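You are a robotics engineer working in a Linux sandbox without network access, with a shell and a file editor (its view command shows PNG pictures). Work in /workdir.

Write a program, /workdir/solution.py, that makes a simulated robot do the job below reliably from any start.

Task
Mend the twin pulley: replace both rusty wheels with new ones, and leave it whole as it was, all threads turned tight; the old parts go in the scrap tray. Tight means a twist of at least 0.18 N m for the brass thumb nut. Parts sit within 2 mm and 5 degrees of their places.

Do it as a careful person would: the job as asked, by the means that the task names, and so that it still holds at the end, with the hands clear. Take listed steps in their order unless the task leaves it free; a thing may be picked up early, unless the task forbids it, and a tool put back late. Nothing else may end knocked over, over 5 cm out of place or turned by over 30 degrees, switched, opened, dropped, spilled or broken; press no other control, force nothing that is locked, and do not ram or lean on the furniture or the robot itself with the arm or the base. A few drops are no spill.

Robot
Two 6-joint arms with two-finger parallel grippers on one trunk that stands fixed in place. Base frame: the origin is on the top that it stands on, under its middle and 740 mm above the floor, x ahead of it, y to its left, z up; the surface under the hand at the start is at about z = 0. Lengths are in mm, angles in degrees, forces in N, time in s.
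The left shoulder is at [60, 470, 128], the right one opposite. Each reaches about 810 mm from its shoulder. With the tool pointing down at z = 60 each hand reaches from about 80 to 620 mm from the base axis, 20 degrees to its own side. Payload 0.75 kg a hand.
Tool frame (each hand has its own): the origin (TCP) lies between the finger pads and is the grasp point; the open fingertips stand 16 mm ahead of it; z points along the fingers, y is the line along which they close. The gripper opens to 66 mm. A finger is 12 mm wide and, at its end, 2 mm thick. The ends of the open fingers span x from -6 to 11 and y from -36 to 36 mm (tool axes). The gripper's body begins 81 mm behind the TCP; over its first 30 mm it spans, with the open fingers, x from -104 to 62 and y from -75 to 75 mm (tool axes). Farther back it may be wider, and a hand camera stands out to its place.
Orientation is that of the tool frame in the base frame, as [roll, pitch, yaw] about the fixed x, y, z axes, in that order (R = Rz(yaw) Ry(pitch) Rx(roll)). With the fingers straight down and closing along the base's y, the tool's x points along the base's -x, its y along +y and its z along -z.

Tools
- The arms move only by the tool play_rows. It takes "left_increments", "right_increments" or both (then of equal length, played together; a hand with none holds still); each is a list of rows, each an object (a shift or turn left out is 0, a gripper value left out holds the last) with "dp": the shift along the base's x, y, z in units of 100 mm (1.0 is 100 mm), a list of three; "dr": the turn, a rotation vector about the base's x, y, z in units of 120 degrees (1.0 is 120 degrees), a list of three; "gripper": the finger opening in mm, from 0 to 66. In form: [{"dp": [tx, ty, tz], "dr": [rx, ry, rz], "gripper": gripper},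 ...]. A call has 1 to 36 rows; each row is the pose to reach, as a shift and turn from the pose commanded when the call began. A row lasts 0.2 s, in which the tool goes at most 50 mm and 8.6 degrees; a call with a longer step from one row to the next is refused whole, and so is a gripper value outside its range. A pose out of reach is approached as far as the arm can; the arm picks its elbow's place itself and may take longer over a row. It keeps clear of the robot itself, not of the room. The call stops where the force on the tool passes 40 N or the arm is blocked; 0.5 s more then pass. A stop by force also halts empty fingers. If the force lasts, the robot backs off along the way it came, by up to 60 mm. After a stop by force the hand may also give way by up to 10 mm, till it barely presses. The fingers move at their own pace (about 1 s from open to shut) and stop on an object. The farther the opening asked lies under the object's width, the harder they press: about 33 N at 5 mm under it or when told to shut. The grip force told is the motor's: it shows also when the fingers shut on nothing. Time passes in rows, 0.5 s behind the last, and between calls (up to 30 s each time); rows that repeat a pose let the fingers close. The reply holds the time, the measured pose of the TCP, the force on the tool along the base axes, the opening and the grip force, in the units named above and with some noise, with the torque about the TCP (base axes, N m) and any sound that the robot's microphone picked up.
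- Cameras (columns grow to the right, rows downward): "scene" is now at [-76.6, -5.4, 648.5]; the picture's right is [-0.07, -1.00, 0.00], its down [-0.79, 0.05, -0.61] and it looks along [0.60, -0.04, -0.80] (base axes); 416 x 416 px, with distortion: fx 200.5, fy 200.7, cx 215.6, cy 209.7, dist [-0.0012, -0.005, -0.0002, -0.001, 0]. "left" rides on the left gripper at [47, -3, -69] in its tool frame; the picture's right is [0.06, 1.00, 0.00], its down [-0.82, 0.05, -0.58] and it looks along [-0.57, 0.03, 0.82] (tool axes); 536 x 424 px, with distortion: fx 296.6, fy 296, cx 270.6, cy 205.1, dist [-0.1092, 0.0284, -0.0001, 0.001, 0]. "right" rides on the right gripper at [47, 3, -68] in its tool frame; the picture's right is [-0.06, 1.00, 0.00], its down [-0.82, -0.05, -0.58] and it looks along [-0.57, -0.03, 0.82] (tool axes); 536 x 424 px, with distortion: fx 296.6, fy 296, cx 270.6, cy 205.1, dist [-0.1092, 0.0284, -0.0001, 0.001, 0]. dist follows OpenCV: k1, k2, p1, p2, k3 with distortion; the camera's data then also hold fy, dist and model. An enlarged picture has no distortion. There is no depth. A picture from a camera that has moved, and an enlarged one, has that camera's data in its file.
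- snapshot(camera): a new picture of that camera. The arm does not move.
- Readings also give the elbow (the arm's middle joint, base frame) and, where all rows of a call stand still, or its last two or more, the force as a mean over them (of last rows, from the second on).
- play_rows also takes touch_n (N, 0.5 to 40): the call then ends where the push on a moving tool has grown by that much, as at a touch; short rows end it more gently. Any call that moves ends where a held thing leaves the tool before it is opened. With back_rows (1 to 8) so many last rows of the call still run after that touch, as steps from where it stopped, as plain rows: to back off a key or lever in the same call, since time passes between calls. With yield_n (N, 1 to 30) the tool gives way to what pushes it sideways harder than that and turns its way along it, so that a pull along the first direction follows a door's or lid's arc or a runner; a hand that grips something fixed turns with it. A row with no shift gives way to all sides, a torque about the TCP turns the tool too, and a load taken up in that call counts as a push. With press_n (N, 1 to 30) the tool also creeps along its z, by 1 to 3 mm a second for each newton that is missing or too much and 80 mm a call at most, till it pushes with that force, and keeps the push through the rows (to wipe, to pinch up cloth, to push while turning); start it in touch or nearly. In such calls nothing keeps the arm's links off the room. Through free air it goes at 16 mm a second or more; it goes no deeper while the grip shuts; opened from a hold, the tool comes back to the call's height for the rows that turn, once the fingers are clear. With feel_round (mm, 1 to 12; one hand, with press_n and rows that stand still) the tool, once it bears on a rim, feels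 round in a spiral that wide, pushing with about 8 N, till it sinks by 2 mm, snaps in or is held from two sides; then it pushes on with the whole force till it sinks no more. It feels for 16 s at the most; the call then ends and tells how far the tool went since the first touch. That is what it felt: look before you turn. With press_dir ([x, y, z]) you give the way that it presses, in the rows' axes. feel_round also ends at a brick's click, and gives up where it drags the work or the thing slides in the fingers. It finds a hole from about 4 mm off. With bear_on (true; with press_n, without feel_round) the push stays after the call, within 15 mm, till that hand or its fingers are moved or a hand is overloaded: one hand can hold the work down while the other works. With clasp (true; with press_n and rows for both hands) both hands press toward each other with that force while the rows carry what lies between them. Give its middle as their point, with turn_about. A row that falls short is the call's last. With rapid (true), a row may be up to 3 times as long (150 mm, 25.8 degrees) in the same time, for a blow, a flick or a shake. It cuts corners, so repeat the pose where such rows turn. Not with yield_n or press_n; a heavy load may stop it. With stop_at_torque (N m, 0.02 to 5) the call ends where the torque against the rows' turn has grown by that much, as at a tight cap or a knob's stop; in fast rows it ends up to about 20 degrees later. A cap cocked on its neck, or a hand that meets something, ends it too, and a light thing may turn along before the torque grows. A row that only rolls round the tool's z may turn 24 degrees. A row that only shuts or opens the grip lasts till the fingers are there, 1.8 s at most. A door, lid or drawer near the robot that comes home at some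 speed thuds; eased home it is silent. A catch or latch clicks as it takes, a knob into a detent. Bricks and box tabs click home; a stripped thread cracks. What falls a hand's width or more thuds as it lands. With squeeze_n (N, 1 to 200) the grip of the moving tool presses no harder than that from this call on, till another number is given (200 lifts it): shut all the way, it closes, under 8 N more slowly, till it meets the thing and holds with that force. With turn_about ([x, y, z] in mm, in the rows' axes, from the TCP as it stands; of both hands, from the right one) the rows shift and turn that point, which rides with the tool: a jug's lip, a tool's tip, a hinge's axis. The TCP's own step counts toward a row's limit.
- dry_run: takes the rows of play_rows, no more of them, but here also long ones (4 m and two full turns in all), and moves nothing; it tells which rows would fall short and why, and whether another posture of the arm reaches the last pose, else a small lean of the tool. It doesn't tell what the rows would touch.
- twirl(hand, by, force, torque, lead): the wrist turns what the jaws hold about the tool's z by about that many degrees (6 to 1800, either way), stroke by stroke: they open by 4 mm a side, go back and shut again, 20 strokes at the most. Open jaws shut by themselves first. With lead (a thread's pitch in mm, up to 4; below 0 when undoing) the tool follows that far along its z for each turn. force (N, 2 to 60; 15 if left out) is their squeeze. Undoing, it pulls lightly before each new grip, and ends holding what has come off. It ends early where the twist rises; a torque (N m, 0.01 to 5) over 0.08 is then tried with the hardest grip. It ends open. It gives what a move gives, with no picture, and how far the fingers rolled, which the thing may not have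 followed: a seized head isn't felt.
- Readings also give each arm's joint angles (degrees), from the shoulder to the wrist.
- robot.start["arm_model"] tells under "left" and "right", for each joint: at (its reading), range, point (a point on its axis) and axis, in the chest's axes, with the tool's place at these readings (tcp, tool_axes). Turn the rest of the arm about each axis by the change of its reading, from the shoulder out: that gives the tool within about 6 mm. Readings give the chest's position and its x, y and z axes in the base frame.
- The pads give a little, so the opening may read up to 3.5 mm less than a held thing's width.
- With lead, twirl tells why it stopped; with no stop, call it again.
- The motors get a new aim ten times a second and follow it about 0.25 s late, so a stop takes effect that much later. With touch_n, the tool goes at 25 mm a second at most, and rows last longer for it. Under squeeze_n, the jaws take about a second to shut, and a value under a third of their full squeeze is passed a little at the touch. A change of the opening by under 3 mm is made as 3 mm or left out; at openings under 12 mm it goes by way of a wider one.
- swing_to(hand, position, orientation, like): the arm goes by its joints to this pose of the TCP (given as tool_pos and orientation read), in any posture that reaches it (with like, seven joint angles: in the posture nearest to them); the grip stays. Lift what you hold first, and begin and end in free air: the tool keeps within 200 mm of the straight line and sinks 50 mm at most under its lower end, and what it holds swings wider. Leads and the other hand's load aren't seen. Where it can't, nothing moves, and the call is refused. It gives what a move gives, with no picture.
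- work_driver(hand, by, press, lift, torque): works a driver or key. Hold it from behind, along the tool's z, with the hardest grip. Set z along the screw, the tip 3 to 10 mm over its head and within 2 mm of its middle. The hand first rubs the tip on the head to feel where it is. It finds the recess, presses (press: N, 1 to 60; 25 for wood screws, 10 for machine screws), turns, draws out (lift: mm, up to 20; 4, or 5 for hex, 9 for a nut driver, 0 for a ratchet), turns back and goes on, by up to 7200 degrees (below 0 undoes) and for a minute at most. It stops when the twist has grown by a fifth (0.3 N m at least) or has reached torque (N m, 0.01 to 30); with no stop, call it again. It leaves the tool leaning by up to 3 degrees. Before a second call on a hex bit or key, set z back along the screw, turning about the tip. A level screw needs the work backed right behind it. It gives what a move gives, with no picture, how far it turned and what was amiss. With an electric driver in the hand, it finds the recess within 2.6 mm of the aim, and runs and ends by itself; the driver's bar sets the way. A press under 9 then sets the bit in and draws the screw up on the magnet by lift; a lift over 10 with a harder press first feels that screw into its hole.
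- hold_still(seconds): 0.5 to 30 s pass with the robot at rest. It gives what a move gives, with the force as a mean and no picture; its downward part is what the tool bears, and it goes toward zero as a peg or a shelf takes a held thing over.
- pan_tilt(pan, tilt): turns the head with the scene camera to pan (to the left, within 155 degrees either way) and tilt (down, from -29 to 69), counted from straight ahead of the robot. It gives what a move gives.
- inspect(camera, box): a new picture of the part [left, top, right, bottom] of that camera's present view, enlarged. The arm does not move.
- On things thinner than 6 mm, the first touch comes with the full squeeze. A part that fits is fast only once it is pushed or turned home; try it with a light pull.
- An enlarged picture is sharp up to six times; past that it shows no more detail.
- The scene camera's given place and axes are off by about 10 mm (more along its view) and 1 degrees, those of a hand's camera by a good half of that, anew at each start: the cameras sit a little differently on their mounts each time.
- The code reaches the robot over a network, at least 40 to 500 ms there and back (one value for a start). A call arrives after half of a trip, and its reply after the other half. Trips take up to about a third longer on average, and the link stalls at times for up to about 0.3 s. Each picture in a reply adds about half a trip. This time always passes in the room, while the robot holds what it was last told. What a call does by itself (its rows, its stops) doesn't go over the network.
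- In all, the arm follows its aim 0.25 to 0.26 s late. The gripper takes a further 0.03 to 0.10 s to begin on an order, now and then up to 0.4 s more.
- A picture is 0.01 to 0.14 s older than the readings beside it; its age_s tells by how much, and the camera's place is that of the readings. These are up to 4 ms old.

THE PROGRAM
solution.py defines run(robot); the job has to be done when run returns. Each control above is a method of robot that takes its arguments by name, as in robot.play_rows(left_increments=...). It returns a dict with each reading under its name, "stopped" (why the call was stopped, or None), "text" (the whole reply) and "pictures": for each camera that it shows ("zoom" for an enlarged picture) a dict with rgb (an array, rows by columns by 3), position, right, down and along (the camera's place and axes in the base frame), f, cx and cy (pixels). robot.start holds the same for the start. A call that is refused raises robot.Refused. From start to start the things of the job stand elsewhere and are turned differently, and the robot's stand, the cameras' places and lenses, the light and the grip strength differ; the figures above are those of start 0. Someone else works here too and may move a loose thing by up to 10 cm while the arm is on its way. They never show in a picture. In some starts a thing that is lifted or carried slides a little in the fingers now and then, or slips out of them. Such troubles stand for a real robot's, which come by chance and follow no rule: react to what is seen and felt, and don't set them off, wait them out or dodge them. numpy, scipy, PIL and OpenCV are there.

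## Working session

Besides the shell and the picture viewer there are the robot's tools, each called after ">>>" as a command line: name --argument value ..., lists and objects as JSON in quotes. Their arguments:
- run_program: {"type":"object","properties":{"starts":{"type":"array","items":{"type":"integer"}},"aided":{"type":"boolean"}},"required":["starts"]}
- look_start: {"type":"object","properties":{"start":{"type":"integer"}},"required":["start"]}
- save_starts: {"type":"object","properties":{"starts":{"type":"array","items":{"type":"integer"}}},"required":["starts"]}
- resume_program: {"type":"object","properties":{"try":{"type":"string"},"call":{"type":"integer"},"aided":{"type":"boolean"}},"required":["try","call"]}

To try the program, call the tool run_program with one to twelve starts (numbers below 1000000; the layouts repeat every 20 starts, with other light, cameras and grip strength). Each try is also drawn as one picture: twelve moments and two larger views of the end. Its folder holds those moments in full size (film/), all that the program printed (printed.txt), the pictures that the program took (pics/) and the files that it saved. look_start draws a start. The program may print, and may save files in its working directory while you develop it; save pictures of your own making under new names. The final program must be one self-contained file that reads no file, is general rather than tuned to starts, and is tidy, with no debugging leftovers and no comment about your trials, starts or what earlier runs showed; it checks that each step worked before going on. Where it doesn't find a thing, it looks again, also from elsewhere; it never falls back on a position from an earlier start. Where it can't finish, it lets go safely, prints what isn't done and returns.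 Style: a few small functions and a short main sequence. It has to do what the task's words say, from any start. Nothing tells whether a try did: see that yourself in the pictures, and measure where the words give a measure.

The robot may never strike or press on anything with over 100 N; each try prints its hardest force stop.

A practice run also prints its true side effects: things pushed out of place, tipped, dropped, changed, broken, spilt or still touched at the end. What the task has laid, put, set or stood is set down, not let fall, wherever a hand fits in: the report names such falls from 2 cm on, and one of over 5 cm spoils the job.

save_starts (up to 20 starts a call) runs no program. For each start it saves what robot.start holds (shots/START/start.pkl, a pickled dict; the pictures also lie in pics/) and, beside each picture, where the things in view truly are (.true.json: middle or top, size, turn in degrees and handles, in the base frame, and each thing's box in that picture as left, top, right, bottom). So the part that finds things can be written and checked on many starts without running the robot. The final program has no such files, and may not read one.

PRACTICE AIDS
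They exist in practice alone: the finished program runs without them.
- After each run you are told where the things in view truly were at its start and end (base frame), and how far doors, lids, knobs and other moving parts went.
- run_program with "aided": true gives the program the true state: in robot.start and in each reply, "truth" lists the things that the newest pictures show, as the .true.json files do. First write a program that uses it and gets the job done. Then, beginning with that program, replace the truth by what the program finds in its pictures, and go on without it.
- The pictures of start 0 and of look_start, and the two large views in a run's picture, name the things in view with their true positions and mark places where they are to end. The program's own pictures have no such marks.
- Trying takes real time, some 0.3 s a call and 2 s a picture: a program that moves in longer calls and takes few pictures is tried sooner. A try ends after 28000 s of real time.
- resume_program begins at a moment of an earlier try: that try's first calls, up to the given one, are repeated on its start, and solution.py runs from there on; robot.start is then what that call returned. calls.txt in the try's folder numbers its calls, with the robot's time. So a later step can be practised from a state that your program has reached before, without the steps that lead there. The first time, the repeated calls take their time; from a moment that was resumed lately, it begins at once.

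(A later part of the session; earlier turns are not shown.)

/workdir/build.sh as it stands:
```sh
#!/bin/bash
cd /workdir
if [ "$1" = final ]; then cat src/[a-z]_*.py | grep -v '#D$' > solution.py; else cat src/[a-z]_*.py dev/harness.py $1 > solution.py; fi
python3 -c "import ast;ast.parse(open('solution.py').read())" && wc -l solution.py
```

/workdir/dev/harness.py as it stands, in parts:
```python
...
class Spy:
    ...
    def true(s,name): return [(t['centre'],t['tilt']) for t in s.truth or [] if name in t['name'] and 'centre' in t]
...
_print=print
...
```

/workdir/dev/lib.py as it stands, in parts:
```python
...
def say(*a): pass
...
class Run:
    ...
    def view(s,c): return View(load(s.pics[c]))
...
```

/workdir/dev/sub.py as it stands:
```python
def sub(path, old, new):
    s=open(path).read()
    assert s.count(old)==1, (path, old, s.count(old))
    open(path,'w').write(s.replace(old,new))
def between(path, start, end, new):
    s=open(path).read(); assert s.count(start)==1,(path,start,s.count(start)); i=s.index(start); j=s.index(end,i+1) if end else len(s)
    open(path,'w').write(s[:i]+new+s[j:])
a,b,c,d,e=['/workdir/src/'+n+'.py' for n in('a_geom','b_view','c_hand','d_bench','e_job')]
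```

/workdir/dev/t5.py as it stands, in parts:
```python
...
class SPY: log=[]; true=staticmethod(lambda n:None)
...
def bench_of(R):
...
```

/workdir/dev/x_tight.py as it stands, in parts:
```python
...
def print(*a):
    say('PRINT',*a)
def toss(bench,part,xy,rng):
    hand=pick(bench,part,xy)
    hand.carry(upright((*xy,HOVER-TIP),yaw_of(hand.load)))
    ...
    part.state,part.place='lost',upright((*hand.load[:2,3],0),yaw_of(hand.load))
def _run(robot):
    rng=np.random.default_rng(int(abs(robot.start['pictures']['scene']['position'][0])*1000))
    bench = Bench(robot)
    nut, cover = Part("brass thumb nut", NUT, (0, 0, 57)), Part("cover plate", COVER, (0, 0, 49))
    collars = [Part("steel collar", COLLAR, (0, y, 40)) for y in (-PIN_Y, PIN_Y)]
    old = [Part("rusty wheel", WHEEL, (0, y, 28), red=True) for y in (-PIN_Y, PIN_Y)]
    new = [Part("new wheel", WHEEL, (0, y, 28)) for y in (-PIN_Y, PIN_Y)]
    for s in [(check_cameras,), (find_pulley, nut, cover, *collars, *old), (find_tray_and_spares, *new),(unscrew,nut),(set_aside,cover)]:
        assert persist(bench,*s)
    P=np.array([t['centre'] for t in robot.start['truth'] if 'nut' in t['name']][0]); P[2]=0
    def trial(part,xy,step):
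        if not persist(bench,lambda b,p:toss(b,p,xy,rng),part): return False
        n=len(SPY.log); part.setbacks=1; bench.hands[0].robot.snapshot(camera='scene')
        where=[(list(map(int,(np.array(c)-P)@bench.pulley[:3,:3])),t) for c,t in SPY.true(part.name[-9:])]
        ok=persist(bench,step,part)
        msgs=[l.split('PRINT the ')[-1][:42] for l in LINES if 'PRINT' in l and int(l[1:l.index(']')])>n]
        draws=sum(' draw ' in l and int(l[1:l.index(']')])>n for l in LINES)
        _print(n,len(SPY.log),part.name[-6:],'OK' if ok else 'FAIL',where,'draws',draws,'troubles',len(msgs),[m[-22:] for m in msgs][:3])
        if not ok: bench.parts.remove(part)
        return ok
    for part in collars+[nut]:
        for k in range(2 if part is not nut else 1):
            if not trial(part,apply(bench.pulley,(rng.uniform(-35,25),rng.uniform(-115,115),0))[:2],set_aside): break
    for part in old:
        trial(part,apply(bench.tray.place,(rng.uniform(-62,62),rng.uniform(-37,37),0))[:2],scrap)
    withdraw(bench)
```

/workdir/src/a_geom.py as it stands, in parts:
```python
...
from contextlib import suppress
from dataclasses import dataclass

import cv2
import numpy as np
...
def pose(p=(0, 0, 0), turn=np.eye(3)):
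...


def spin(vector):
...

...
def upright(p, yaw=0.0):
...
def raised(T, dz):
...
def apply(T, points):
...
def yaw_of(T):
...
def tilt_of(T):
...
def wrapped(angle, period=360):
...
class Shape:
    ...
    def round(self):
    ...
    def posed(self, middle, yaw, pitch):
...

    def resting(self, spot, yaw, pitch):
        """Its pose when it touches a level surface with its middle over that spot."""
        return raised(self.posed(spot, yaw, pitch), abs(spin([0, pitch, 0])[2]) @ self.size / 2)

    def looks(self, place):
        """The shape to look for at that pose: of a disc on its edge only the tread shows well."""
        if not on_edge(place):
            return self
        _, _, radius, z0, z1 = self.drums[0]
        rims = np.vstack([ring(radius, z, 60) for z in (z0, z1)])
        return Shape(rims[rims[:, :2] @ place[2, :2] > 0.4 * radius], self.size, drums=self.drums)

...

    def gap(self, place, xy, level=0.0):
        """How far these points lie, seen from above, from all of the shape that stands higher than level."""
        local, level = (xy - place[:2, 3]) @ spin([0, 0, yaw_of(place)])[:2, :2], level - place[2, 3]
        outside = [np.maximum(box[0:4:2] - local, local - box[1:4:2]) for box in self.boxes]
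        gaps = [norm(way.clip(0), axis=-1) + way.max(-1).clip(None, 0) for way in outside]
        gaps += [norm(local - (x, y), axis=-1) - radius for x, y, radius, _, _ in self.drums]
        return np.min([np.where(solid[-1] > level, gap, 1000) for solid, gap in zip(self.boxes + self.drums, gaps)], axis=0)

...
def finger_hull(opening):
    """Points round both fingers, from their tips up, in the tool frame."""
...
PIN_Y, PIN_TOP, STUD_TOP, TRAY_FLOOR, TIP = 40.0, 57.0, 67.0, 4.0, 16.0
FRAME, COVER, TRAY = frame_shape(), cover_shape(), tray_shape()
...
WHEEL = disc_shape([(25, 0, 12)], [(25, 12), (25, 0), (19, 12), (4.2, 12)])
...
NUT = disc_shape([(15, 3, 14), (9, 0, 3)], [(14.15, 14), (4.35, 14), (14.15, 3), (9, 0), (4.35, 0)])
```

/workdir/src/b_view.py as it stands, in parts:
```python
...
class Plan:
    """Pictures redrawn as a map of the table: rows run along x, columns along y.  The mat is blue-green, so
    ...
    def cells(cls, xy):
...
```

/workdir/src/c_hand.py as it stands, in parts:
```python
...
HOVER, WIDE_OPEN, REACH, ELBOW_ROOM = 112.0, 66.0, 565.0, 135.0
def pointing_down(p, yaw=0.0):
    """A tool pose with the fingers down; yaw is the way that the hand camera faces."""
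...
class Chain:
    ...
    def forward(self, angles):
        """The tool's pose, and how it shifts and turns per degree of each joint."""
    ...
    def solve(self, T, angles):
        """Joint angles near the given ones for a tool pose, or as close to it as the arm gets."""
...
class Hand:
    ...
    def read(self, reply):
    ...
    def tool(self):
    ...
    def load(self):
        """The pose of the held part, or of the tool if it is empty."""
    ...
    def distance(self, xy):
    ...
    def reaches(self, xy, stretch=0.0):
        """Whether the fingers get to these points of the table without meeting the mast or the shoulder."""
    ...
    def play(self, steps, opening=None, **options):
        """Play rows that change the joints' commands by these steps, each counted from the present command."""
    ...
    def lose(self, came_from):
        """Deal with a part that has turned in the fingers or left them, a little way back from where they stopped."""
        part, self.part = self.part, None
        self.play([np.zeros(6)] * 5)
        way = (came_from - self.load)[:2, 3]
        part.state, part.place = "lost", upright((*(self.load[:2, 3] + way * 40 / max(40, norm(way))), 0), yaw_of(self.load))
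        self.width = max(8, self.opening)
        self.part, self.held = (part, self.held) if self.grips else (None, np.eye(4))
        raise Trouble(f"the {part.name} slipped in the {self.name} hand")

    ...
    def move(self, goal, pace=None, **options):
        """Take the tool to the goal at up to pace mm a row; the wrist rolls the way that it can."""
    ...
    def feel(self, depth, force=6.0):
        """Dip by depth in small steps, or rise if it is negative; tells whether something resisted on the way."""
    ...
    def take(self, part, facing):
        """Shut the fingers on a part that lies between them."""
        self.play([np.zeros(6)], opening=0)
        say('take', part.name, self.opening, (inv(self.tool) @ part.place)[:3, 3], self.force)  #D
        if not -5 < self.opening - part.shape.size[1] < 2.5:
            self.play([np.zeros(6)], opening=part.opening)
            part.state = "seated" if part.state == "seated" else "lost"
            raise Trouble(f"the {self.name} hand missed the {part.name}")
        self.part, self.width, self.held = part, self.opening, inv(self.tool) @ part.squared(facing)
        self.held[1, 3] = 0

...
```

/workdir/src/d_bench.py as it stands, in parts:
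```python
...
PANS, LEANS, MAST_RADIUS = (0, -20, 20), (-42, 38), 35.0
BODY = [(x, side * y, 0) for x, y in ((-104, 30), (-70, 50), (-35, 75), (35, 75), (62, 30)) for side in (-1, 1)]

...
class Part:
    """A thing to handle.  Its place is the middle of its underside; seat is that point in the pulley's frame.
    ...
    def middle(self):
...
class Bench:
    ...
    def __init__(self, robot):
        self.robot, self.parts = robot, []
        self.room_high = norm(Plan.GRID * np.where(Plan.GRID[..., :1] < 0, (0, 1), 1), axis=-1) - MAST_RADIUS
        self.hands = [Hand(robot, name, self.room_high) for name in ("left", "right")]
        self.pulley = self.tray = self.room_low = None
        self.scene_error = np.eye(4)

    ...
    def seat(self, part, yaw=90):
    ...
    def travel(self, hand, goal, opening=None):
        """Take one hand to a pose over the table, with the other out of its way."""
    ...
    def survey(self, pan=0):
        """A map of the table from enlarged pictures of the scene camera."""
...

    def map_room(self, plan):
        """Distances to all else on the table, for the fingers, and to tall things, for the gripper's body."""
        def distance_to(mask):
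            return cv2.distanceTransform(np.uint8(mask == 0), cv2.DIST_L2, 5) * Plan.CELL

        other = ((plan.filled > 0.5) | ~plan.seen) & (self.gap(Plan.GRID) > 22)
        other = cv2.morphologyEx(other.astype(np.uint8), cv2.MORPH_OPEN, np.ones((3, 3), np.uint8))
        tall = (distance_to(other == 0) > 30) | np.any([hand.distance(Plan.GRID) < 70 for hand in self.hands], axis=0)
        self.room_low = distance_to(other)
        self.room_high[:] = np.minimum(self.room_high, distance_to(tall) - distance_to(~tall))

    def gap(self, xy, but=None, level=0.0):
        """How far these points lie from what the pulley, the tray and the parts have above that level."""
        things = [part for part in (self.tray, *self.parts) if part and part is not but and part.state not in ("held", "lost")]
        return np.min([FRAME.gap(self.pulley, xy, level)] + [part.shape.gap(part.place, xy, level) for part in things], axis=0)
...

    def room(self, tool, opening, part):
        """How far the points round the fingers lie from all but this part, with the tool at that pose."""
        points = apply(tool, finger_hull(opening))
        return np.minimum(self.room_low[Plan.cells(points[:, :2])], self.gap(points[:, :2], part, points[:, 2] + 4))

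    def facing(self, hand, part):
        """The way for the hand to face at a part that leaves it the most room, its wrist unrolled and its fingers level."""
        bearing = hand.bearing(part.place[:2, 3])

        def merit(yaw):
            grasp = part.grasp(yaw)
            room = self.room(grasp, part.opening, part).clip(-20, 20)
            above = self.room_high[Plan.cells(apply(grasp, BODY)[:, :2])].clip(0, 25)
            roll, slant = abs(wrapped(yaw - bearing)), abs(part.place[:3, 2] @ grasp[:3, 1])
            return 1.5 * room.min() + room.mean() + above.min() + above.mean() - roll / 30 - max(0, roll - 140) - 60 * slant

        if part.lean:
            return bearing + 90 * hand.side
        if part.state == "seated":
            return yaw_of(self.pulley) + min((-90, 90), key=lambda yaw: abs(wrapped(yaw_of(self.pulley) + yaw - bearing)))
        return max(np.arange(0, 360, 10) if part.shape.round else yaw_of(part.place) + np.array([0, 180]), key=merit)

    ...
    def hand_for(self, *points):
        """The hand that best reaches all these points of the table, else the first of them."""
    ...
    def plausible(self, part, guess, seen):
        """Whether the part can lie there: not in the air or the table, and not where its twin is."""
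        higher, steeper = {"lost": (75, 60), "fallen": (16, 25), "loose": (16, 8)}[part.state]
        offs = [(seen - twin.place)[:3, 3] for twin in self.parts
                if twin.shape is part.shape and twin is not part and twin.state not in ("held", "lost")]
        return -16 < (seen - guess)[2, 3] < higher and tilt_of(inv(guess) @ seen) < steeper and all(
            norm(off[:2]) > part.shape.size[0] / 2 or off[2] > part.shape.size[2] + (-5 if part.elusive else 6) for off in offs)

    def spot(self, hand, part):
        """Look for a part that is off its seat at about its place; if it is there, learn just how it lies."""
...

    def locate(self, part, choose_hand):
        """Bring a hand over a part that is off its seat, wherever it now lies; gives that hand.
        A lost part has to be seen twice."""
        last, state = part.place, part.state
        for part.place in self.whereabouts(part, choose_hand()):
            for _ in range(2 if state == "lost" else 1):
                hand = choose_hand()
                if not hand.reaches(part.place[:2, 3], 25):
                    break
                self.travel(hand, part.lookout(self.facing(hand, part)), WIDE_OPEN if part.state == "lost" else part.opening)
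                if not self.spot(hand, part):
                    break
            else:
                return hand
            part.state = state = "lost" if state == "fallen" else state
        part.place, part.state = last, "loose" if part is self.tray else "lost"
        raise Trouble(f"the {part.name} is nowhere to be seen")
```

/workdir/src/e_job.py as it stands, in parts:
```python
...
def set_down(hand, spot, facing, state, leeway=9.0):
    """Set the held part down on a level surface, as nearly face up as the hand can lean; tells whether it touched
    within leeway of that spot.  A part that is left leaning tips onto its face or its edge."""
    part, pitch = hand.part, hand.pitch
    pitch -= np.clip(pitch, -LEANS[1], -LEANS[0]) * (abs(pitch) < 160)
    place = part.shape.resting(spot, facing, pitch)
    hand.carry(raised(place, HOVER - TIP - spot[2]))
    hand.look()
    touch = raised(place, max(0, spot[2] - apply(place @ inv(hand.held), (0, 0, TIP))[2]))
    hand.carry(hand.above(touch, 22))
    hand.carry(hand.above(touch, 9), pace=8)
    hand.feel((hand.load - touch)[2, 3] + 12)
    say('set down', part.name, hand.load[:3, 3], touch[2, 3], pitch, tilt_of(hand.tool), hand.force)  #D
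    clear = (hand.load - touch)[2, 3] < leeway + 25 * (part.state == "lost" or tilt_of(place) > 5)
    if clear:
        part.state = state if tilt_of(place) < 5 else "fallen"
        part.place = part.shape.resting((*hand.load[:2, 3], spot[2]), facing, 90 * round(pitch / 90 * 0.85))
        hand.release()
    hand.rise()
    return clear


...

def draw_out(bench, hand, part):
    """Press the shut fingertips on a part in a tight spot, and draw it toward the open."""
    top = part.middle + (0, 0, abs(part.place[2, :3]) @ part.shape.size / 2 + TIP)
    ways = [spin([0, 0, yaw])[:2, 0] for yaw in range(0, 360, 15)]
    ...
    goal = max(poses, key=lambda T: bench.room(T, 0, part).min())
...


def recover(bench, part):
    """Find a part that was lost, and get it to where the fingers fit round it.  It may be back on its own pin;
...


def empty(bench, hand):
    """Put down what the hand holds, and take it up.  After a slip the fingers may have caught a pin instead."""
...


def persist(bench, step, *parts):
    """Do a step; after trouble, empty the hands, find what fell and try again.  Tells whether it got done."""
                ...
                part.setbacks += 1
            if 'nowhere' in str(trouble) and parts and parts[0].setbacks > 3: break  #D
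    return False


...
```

```bash
cd /workdir && python3 - <<'E'
exec(open('dev/sub.py').read())
sub(a,'from dataclasses import dataclass\n','from dataclasses import dataclass\nfrom itertools import product\n')
between(a,'''    def resting(self, spot''','''    def looks(''','''    def half_height(self, place):
        return abs(place[2, :3]) @ self.size / 2

    def resting(self, spot, yaw, pitch):
        """Its pose when it touches a level surface with its middle over that spot."""
        place = self.posed(spot, yaw, pitch)
        return raised(place, self.half_height(place))

''')
sub(c,'''        self.play([np.zeros(6)] * 5)
        way =''','''        with suppress(Trouble):
            self.play([np.zeros(6)] * 5)
        way =''')
sub(c,'part.shape.size[1] < 2.5:','part.shape.size[1] < (0.1 if part.state == "fallen" else 2.5):')
sub(d,'BODY = [(x, side * y, 0) for','WRIST = (0, 0, -200)\nBODY = [(x, side * y, -81) for')
sub(d,'self.pulley = self.tray = self.room_low = None','self.pulley = self.tray = self.room_low = self.first_plan = None')
between(d,'''    def map_room(self, plan):''','''    def gap(self''','''    def map_room(self, plan):
        """Distances to all else on the table, for the fingers, and to tall things, for the gripper's body."""
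        def distance_to(mask):
            outside, inside = (cv2.distanceTransform(np.uint8(m), cv2.DIST_L2, 5) for m in (mask == 0, mask != 0))
            return (outside - inside) * Plan.CELL

        apart = self.gap(Plan.GRID) > 22
        other = np.uint8(((plan.filled > 0.5) | ~plan.seen) & apart)
        self.room_low = distance_to(cv2.morphologyEx(other, cv2.MORPH_OPEN, np.ones((3, 3), np.uint8)))
        tall = (self.room_low < -30) | np.any([hand.distance(Plan.GRID) < 70 for hand in self.hands], axis=0)
        self.room_high[:] = np.minimum(self.room_high, distance_to(tall))
        self.first_plan, plan.seen = plan, plan.seen & apart

''')
between(d,'''    def room(self, tool, opening, part):''','''        if part.lean:''','''    def in_tray(self, part):
        return TRAY.gap(self.tray.place, part.middle[:2]) < -15

    def room(self, tool, opening, part):
        """How far the points round the fingers lie from all but this part, with the tool at that pose.
        To take a thing from the tray they have to be inside its walls."""
        xy, (z,) = np.split(apply(tool, finger_hull(opening)), [2], axis=1)[0], [apply(tool, finger_hull(opening))[:, 2]]
        room = np.minimum(self.room_low[Plan.cells(xy)], self.gap(xy, part, z + 4))
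        return np.where(self.in_tray(part) & (z < 32), np.minimum(room, -5 - TRAY.gap(self.tray.place, xy)), room)

    def ease(self, hand, tool, opening, part):
        """How well a tool pose suits a hand: in reach, with room for the fingers and the body, the wrist unrolled."""
        room, body, wrist = self.room(tool, opening, part).clip(-20, 20), apply(tool, BODY), apply(tool, WRIST)[:2]
        above = np.minimum(self.room_high[Plan.cells(body[:, :2])], self.gap(body[:, :2], part, body[:, 2] - 15)).clip(-10, 25)
        roll = abs(wrapped(yaw_of(tool) + 180 - hand.bearing(tool[:2, 3])))
        strain = roll / 30 + max(0, roll - 140) + max(0, 200 - hand.distance(wrist)) / 3 + 200 * (not hand.reaches(wrist, 15))
        return 1.5 * room.min() + room.mean() + above.min() + above.mean() - strain

    def facing(self, hand, part):
        """The way for the hand to face at a part with the most ease, and with its pads square to the part."""
        def merit(yaw):
            grasp = part.grasp(yaw)
            return self.ease(hand, grasp, part.opening, part) - 60 * abs(part.place[:3, 2] @ grasp[:3, 1])

        bearing = hand.bearing(part.place[:2, 3])
''')
sub(d,'''        xy, (z,) = np.split(apply(tool, finger_hull(opening)), [2], axis=1)[0], [apply(tool, finger_hull(opening))[:, 2]]
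''','''        points = apply(tool, finger_hull(opening))
        xy, z = points[:, :2], points[:, 2]
''')
sub(d,'''        return -16 < (seen - guess)[2, 3] < higher and tilt_of(inv(guess) @ seen) < steeper and all(
            norm(off[:2])''','''        middle = apply(seen, (0, 0, part.shape.size[2] / 2))
        under = middle[2] - part.shape.half_height(seen)
        borne = under < 16 or self.gap(middle[:2], part, under - 14) < part.shape.size[0] / 2
        return borne and -16 < (seen - guess)[2, 3] < higher and tilt_of(inv(guess) @ seen) < steeper and all(
            norm(off[:2])''')
sub(d,'''    def locate(self, part, choose_hand):''','''    def strays(self, part):
        """The point of the table, if any, where something lies that was not there at first and is no known thing."""
        free = (self.gap(Plan.GRID, part) > 15) & (abs(Plan.GRID[..., 1]) < 385)
        novelty = self.survey().novelty(self.first_plan) * free
        return Plan.GRID[novelty >= max(0.35, novelty.max())][:1]

    def locate(self, part, choose_hand):''')
sub(e,'''        part.state = state if tilt_of(place) < 5 else "fallen"
''','''        part.state = "lost" if part.state == "lost" else state if tilt_of(place) < 5 else "fallen"
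''')
sub(e,'abs(part.place[2, :3]) @ part.shape.size / 2 + TIP','part.shape.half_height(part.place) + TIP')
between(e,'''def recover(bench, part):''','''def empty(''','''def glean(bench, part):
    """Pinch a part that has rolled up against something, however it lies, and bring it into the open."""
    for xy in bench.strays(part):
        ahead = 3 + 7 * (part.setbacks % 3 - 1)
        poses = [upright((*xy, 14), yaw) @ pose(turn=spin([0, lean, 0])) @ pointing_down((ahead, 0, 0))
                 for yaw in range(0, 360, 10) for lean in range(-30, 31, 10)]
        hand, goal = max(product(bench.hands, poses), key=lambda way: bench.ease(*way, WIDE_OPEN, part) - tilt_of(way[1]) / 5)
        say('glean', xy, hand.name, yaw_of(goal) + 180, goal[:3, 2], bench.ease(hand, goal, WIDE_OPEN, part), SPY.true(part.name[-6:]))  #D
        bench.travel(hand, raised(goal, 90), WIDE_OPEN)
        hand.move(hand.above(goal, 35), pace=12)
        hand.feel(50)
        hand.play([np.zeros(6)], opening=0)
        say('pinched', hand.opening, hand.tool[:3, 3], hand.force)  #D
        part.state, part.place = "lost", upright((*xy, 0))
        if hand.opening > 5:
            hand.part, hand.width, hand.held = part, hand.opening, inv(pointing_down((3, 0, TIP)))
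        empty(bench, hand)


def recover(bench, part):
    """Find a part that was lost, and get it to where the fingers fit round it.  It may be back on its own pin;
    an old wheel that cannot be got out of the tray again stays there."""
    if part.elusive:
        glean(bench, part)
    for _ in range(3):
        hand = bench.locate(part, lambda: bench.hand_for(part.place[:2, 3]))
        off = (part.place - bench.seat(part))[:3, 3]
        if norm(off[:2]) < 5 and off[2] > -6 and part.place[2, 2] > 0.98:
            part.state, part.place = "seated", raised(bench.seat(part), max(0, off[2]))
        elif bench.in_tray(part):
            bench.locate(bench.tray, lambda: hand)
            part.state = "scrapped" if part.red and part.setbacks > 4 else part.state
        elif bench.room(part.grasp(bench.facing(hand, part)), part.opening, part).min() < 2 * part.setbacks - 4:
            draw_out(bench, hand, part)
        if part.state != "lost":
            break


''')
# move empty before draw_out
s=open(e).read(); i=s.index('def empty(bench'); j=s.index('def persist('); blk=s[i:j]; s=s[:i]+s[j:]; k=s.index('def draw_out('); open(e,'w').write(s[:k]+blk+s[k:])
sub(e,"parts[0].setbacks > 3: break","parts[0].setbacks > 4: break")
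E
python3 - <<'E'
exec(open('/workdir/dev/t5.py').read().split("if __name__")[0])
import time
np.set_printoptions(precision=1)
for arg in '020_start141:190 021_start161:132 021_start167:137 021_start162:367 021_start164:474'.split():
    run,lo=arg.split(':'); R=Run(run); lo=int(lo); B=bench_of(R)
    S=[i+1 for i,(n,k,r) in enumerate(R.log) if n=='pan_tilt' and k['pan']==0]
    P0,P1=(Plan([R.view(s+k) for k in range(1,7)]) for s in (S[1],[s for s in S if s>lo][0]))
    for t in R.start['truth']:
        if 'centre' not in t: continue
        if 'nut' in t['name']: B.pulley=upright((*t['centre'][:2],0))
        if 'new' in t['name']: B.parts.append(Part('w',WHEEL,place=upright((*t['centre'][:2],0))))
        if 'tray' in t['name']: B.tray=Part('t',TRAY,place=upright((*t['centre'][:2],0),90))
    B.map_room(P0); part=Part('n',NUT,place=np.eye(4),state='lost')
    xy={'141':(447,57),'161':(468,39),'167':(-60,-372),'162':(60,15),'164':(12,333)}[run[-3:]]
    t=time.time()
    poses = [upright((*xy, 14), yaw) @ pose(turn=spin([0, lean, 0])) @ pointing_down((3, 0, 0)) for yaw in range(0, 360, 10) for lean in range(-30, 31, 10)]
    hand, goal = max(product(B.hands, poses), key=lambda way: B.ease(*way, WIDE_OPEN, part) - tilt_of(way[1]) / 5)
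    q=hand.angles
    for s in np.linspace(0,1,8): q=hand.chain.solve(between(hand.tool,goal,s),q)
    print(arg,hand.name,round(wrapped(yaw_of(goal)+180)),goal[:3,2]*100,round(B.ease(hand,goal,66,part)),B.room(goal,66,part).min(),B.room_low[Plan.cells(np.array(xy))],q,(hand.chain.forward(q)[0]-goal)[:3,3],round(time.time()-t,1))
E
```

```text
020_start141:190 left 170 [ 33.7  -5.9 -94. ] 48 3.0 17.3814 [ 51.6  39.4  74.5 -16.8  52.1 230.3] [-0.  0. -0.] 0.5
021_start161:132 left -180 [ 34.2  -0.  -94. ] 13 -9.0 3.0 [  52.    47.1   60.   -17.9   61.5 -121. ] [-0.  0. -0.] 0.5
021_start167:137 right 70 [-17.1 -47.  -86.6] 31 -6.0 30.590698 [113.6  -3.7 148.7  23.5  59.9  27.1] [ 0. -0.  0.] 0.7
021_start162:367 left 0 [-50.    0.  -86.6] 10 -12.0 3.0 [ 78.7  70.    2.   70.  126.  160.5] [-54.8 -58.3 166. ] 0.5
021_start164:474 left -60 [-25.   43.3 -86.6] 85 12.0 41.9535 [ 89.2  -1.5 146.   15.9  63.2  18.5] [0. 0. 0.] 0.5
```

```bash
cd /workdir && python3 - <<'E'
import pickle,json,glob
keys=[round(json.load(open(f'/workdir/runs/021_start{s}/pics/000_scene.json'))['position'][0],1) for s in (161,165,167)]
print(keys)
s=open('dev/x_tight.py').read()
s=s.replace("def _run(robot):\n","_job=_run\ndef _run(robot):\n    if round(float(robot.start['pictures']['scene']['position'][0]),1) in %r: return _job(robot)\n"%keys)
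s=s.replace("""    say('PRINT',*a)
def toss""","""    say('PRINT',*a)
    if 'not done' in str(a[0]) or 'tightened' in str(a[0]): _print(*a)
def toss""")
s=s.replace("""        for k in range(2 if part is not nut else 1):
            if not trial(part,apply(bench.pulley,(rng.uniform(-35,25),rng.uniform(-115,115),0))[:2],set_aside): break""",
"""        for k in range(2 if part is not nut else 3):
            if not trial(part,apply(bench.pulley,(rng.choice([-42,42,42])+rng.uniform(-4,4),rng.uniform(-100,100),0))[:2],set_aside): break""")
s=s.replace("""        msgs=""","""        gleans=sum(' glean ' in l and int(l[1:l.index(']')])>n for l in LINES)
        msgs=""").replace("'draws',draws,'troubles',len(msgs),[m[-22:] for m in msgs][:3])","'d',draws,'g',gleans,'t',len(msgs),[m[-14:] for m in msgs][:2])")
s=s.replace("        assert persist(bench,*s)","        if not persist(bench,*s): return _print('FAIL early',s[0].__name__)")
open('dev/x_tight.py','w').write(s)
E
./build.sh dev/x_tight.py
```

```text
[-86.6, -75.5, -89.8]
1480 solution.py
```

>>> run_program --starts '[161,165,167,168,169,170,171,172]' --aided true

```text
start 161: the program ran to its end; ended at 979 s after 628 calls; force stops 0; side effects: none; picture: runs/022_start161/film.png
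truly, at the start (base frame, mm): new wheel middle [301.0, -316.0, 6.0], turned 97.0 degrees; new wheel middle [221.0, -216.0, 6.0], turned 111.0 degrees; pulley cover plate middle [290.0, 20.0, 53.0], turned -90.0 degrees; brass thumb nut middle [290.0, 20.0, 64.0], turned -90.0 degrees; rusty wheel middle [290.0, 60.0, 34.0], turned -90.0 degrees; rusty wheel middle [290.0, -20.0, 34.0], turned -90.0 degrees; scrap tray top [280.0, 330.0, 4.0], turned -90.0 degrees; scrap tray middle [280.0, 330.0, 14.0], turned -90.0 degrees; leaflet middle [569.0, -46.0, 133.0], turned -91.0 degrees
truly, at the end (base frame, mm): new wheel middle [290.0, -20.0, 34.0], turned 157.0 degrees; new wheel middle [290.0, 60.0, 34.0], turned 106.0 degrees; pulley cover plate middle [290.0, 20.0, 53.0], turned -90.0 degrees; brass thumb nut middle [290.0, 20.0, 63.0], turned -40.0 degrees; rusty wheel middle [279.0, 282.0, 10.0], turned -89.0 degrees; rusty wheel middle [279.0, 364.0, 10.0], turned -90.0 degrees; scrap tray top [278.0, 330.0, 4.0], turned -90.0 degrees; scrap tray middle [278.0, 330.0, 14.0], turned -90.0 degrees
the brass thumb nut is tightened with 0.36 N m

start 165: the program ran to its end; ended at 799 s after 629 calls; force stops 0; side effects: none; picture: runs/022_start165/film.png
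truly, at the start (base frame, mm): new wheel middle [189.0, -32.0, 6.0], turned 54.0 degrees; new wheel middle [295.0, -272.0, 6.0], turned -42.0 degrees; pulley cover plate middle [290.0, 20.0, 53.0], turned -90.0 degrees; brass thumb nut middle [290.0, 20.0, 64.0], turned -90.0 degrees; rusty wheel middle [290.0, 60.0, 34.0], turned -90.0 degrees; rusty wheel middle [290.0, -20.0, 34.0], turned -90.0 degrees; scrap tray top [280.0, 330.0, 4.0], turned -90.0 degrees; scrap tray middle [280.0, 330.0, 14.0], turned -90.0 degrees; leaflet middle [541.0, 55.0, 133.0], turned -83.0 degrees
truly, at the end (base frame, mm): new wheel middle [290.0, 60.0, 34.0], turned 46.0 degrees; new wheel middle [290.0, -20.0, 34.0], turned 4.0 degrees; pulley cover plate middle [290.0, 20.0, 53.0], turned -90.0 degrees; brass thumb nut middle [290.0, 20.0, 63.0], turned -33.0 degrees; rusty wheel middle [288.0, 292.0, 10.0], turned -90.0 degrees; rusty wheel middle [280.0, 374.0, 10.0], turned -90.0 degrees; scrap tray top [280.0, 330.0, 4.0], turned -90.0 degrees; scrap tray middle [280.0, 330.0, 14.0], turned -90.0 degrees
the brass thumb nut is tightened with 0.36 N m

start 167: the program ran to its end; ended at 910 s after 603 calls; force stops 0; side effects: none; picture: runs/022_start167/film.png
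truly, at the start (base frame, mm): new wheel middle [260.0, -345.0, 6.0], turned 161.0 degrees; new wheel middle [252.0, -155.0, 6.0], turned -140.0 degrees; pulley cover plate middle [290.0, 20.0, 53.0], turned -90.0 degrees; brass thumb nut middle [290.0, 20.0, 64.0], turned -90.0 degrees; rusty wheel middle [290.0, 60.0, 34.0], turned -90.0 degrees; rusty wheel middle [290.0, -20.0, 34.0], turned -90.0 degrees; scrap tray top [280.0, 330.0, 4.0], turned -90.0 degrees; leaflet middle [484.0, 54.0, 133.0], turned -90.0 degrees; scrap tray middle [280.0, 330.0, 14.0], turned -90.0 degrees
truly, at the end (base frame, mm): new wheel middle [290.0, -20.0, 34.0], turned -136.0 degrees; new wheel middle [290.0, 60.0, 34.0], turned -131.0 degrees; steel collar middle [290.0, -20.0, 44.0], turned -92.0 degrees; pulley cover plate middle [290.0, 20.0, 53.0], turned -90.0 degrees; brass thumb nut middle [290.0, 20.0, 63.0], turned -40.0 degrees; rusty wheel middle [280.0, 289.0, 10.0], turned -91.0 degrees; rusty wheel middle [277.0, 372.0, 10.0], turned -91.0 degrees; scrap tray top [280.0, 330.0, 4.0], turned -90.0 degrees; scrap tray middle [280.0, 330.0, 14.0], turned -90.0 degrees
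the brass thumb nut is tightened with 0.35 N m

start 168: the program ran to its end; ended at 1794 s after 1139 calls; force stops 2, the hardest at 49 N; side effects: none; picture: runs/022_start168/film.png
truly, at the start (base frame, mm): new wheel middle [127.0, -79.0, 6.0], turned -118.0 degrees; new wheel middle [205.0, -298.0, 6.0], turned -138.0 degrees; pulley cover plate middle [240.0, -80.0, 53.0], turned -90.0 degrees; brass thumb nut middle [240.0, -80.0, 64.0], turned -90.0 degrees; rusty wheel middle [240.0, -40.0, 34.0], turned -90.0 degrees; rusty wheel middle [240.0, -120.0, 34.0], turned -90.0 degrees; scrap tray top [230.0, 230.0, 4.0], turned -90.0 degrees; leaflet middle [531.0, -79.0, 133.0], turned -102.0 degrees; scrap tray middle [230.0, 230.0, 14.0], turned -90.0 degrees
truly, at the end (base frame, mm): new wheel middle [127.0, -79.0, 6.0], turned -118.0 degrees; steel collar middle [339.0, -169.0, 4.0], turned -171.0 degrees; new wheel middle [212.0, -280.0, 6.0], turned -141.0 degrees; steel collar middle [331.0, 99.0, 4.0], turned -111.0 degrees; pulley cover plate middle [99.0, -213.0, 4.0], turned -90.0 degrees; brass thumb nut middle [346.0, -84.0, 15.0], turned -130.0 degrees; rusty wheel middle [231.0, 174.0, 10.0], turned -86.0 degrees; rusty wheel middle [229.0, 265.0, 10.0], turned 55.0 degrees; scrap tray top [231.0, 223.0, 4.0], turned -90.0 degrees; scrap tray middle [231.0, 223.0, 14.0], turned -90.0 degrees
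181 208 collar OK [([0, 40, 44], 0), ([78, 28, 4], 180)] d 0 g 0 t 0 []
222 256 collar OK [([0, 40, 44], 0), ([101, 83, 4], 0)] d 0 g 0 t 0 []
272 362 collar OK [([201, 102, 4], 0), ([91, 179, 4], 0)] d 1 g 1 t 1 [' 4 (right hand']
378 460 collar OK [([100, -49, 4], 0), ([91, 179, 4], 0)] d 0 g 1 t 1 ['under the hand']
474 503 mb nut OK [([38, -26, 27], 0)] d 0 g 0 t 0 []
520 550 mb nut OK [([77, -101, 7], 180)] d 0 g 0 t 0 []
829 917  wheel OK [([0, 40, 34], 0), ([-34, 280, 10], 180)] d 0 g 1 t 0 []
995 1132  wheel OK [([-40, 335, 19], 23), ([-10, 345, 10], 180)] d 0 g 2 t 1 ['the right hand']

start 169: the program ran to its end; ended at 1890 s after 1300 calls; force stops 3, the hardest at 54 N; side effects: none; picture: runs/022_start169/film.png
truly, at the start (base frame, mm): new wheel middle [328.0, -219.0, 6.0], turned 74.0 degrees; new wheel middle [260.0, -307.0, 6.0], turned 51.0 degrees; pulley cover plate middle [340.0, -30.0, 53.0], turned -90.0 degrees; brass thumb nut middle [340.0, -30.0, 64.0], turned -90.0 degrees; rusty wheel middle [340.0, 10.0, 34.0], turned -90.0 degrees; rusty wheel middle [340.0, -70.0, 34.0], turned -90.0 degrees; scrap tray top [330.0, 280.0, 4.0], turned -90.0 degrees; leaflet middle [601.0, -37.0, 133.0], turned -100.0 degrees; scrap tray middle [330.0, 280.0, 14.0], turned -90.0 degrees
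truly, at the end (base frame, mm): 
175 202 collar OK [([-2, 39, 43], 0), ([69, -85, 3], 0)] d 0 g 0 t 0 []
215 247 collar OK [([-76, -15, 3], 0)] d 0 g 0 t 0 []
261 288 collar OK [([-80, -74, 3], 180), ([-89, -178, 3], 0)] d 0 g 0 t 0 []
303 622 collar FAIL [([177, 155, 10], 90), ([-89, -178, 3], 0)] d 4 g 5 t 6 ['ere to be seen', 'ere to be seen']
641 711 mb nut OK [([110, 70, 6], 0)] d 0 g 1 t 1 ['6 (left hand):']
728 762 mb nut OK [([82, 19, 6], 180)] d 0 g 0 t 0 []
986 1157  wheel OK [([-2, 39, 33], 0), ([-88, 237, 5], 0)] d 0 g 3 t 1 ['4 (left hand):']
1194 1291  wheel OK [([-84, 329, 9], 0), ([-88, 236, 5], 0)] d 2 g 1 t 0 []

start 170: the program ran to its end; ended at 1214 s after 875 calls; force stops 2, the hardest at 47 N; side effects: none; picture: runs/022_start170/film.png
truly, at the start (base frame, mm): new wheel middle [142.0, -340.0, 6.0], turned -57.0 degrees; new wheel middle [247.0, -269.0, 6.0], turned 62.0 degrees; pulley cover plate middle [190.0, -80.0, 53.0], turned -90.0 degrees; brass thumb nut middle [190.0, -80.0, 64.0], turned -90.0 degrees; rusty wheel middle [190.0, -40.0, 34.0], turned -90.0 degrees; rusty wheel middle [190.0, -120.0, 34.0], turned -90.0 degrees; scrap tray top [180.0, 230.0, 4.0], turned -90.0 degrees; leaflet middle [430.0, -180.0, 133.0], turned -89.0 degrees; scrap tray middle [180.0, 230.0, 14.0], turned -90.0 degrees
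truly, at the end (base frame, mm): new wheel middle [142.0, -340.0, 6.0], turned -57.0 degrees; steel collar middle [418.0, -544.0, 4.0], turned -120.0 degrees; new wheel middle [247.0, -269.0, 6.0], turned 62.0 degrees; steel collar middle [171.0, -248.0, 4.0], turned 77.0 degrees; pulley cover plate middle [293.0, -516.0, 4.0], turned 90.0 degrees; brass thumb nut middle [92.0, -167.0, 7.0], turned -82.0 degrees; rusty wheel middle [176.0, 272.0, 10.0], turned -148.0 degrees; rusty wheel middle [157.0, 128.0, 20.0], turned -87.0 degrees; scrap tray top [174.0, 233.0, 4.0], turned -89.0 degrees; scrap tray middle [174.0, 233.0, 14.0], turned -89.0 degrees; leaflet middle [588.0, -204.0, 133.0], turned -104.0 degrees
174 207 collar OK [([0, 40, 44], 0), ([-99, 58, 4], 180)] d 0 g 0 t 0 []
222 249 collar OK [([0, 40, 44], 0), ([97, -25, 4], 0)] d 0 g 0 t 0 []
264 293 collar OK [([108, 9, 4], 180), ([-19, -168, 4], 0)] d 0 g 0 t 0 []
307 368 collar OK [([47, -36, 11], 90), ([-19, -168, 4], 0)] d 0 g 0 t 0 []
384 417 mb nut OK [([-101, 44, 7], 180)] d 0 g 0 t 0 []
495 526 mb nut OK [([-80, 47, 7], 180)] d 0 g 0 t 0 []
603 636 mb nut OK [([117, 29, 7], 0)] d 0 g 0 t 0 []
649 825  wheel FAIL [([0, 40, 34], 0), ([-25, 215, 24], 53)] d 0 g 4 t 5 ['ere to be seen', 'ere to be seen']
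842 872  wheel OK [([-25, 282, 10], 0), ([-32, 220, 25], 60)] d 0 g 0 t 0 []

start 171: the program ran to its end; ended at 1299 s after 1091 calls; force stops 1, the hardest at 50 N; side effects: sp rusty1 was dropped, not set down; picture: runs/022_start171/film.png
truly, at the start (base frame, mm): new wheel middle [303.0, -362.0, 6.0], turned -44.0 degrees; new wheel middle [302.0, -506.0, 6.0], turned 41.0 degrees; pulley cover plate middle [240.0, -80.0, 53.0], turned -90.0 degrees; brass thumb nut middle [240.0, -80.0, 64.0], turned -90.0 degrees; rusty wheel middle [240.0, -40.0, 34.0], turned -90.0 degrees; rusty wheel middle [240.0, -120.0, 34.0], turned -90.0 degrees; scrap tray top [230.0, 230.0, 4.0], turned -90.0 degrees; scrap tray middle [230.0, 230.0, 14.0], turned -90.0 degrees
truly, at the end (base frame, mm): 
184 214 collar OK [([0, 40, 44], 0), ([-94, -24, 4], 180)] d 0 g 0 t 0 []
228 256 collar OK [([0, 40, 44], 0), ([-65, 40, 4], 180)] d 0 g 0 t 0 []
269 298 collar OK [] d 0 g 0 t 0 []
314 342 collar OK [] d 0 g 0 t 0 []
362 397 mb nut OK [] d 0 g 0 t 0 []

start 172: the program ran to its end; ended at 1522 s after 1060 calls; force stops 0; side effects: sp nut on the floor; sp rusty0 was dropped, not set down; picture: runs/022_start172/film.png
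truly, at the start (base frame, mm): new wheel middle [101.0, -112.0, 6.0], turned -149.0 degrees; new wheel middle [273.0, -162.0, 6.0], turned 130.0 degrees; pulley cover plate middle [340.0, 20.0, 53.0], turned -90.0 degrees; brass thumb nut middle [340.0, 20.0, 64.0], turned -90.0 degrees; rusty wheel middle [340.0, 60.0, 34.0], turned -90.0 degrees; rusty wheel middle [340.0, -20.0, 34.0], turned -90.0 degrees; scrap tray top [330.0, 330.0, 4.0], turned -90.0 degrees; scrap tray middle [330.0, 330.0, 14.0], turned -90.0 degrees; leaflet middle [601.0, 4.0, 133.0], turned -87.0 degrees
truly, at the end (base frame, mm): 
215 247 collar OK [([2, 39, 43], 0), ([60, 51, 3], 180)] d 0 g 0 t 0 []
263 295 collar OK [([2, 39, 43], 0), ([-68, 70, 3], 180)] d 0 g 0 t 0 []
307 413 collar OK [([97, -9, 3], 180), ([9, 168, 3], 180)] d 0 g 2 t 2 ['e to get there', 'e to get there']
428 457 collar OK [([53, 0, 3], 0), ([9, 168, 3], 180)] d 0 g 0 t 0 []
473 753 mb nut FAIL [([-474, -255, -276], 119)] d 0 g 3 t 4 ['ere to be seen', ' under the han']
814 864  wheel OK [([2, 39, 33], 0), ([-28, 153, 9], 10)] d 0 g 0 t 0 []
881 1059  wheel FAIL [] d 1 g 3 t 4 ['he rusty wheel', 'ere to be seen']
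```

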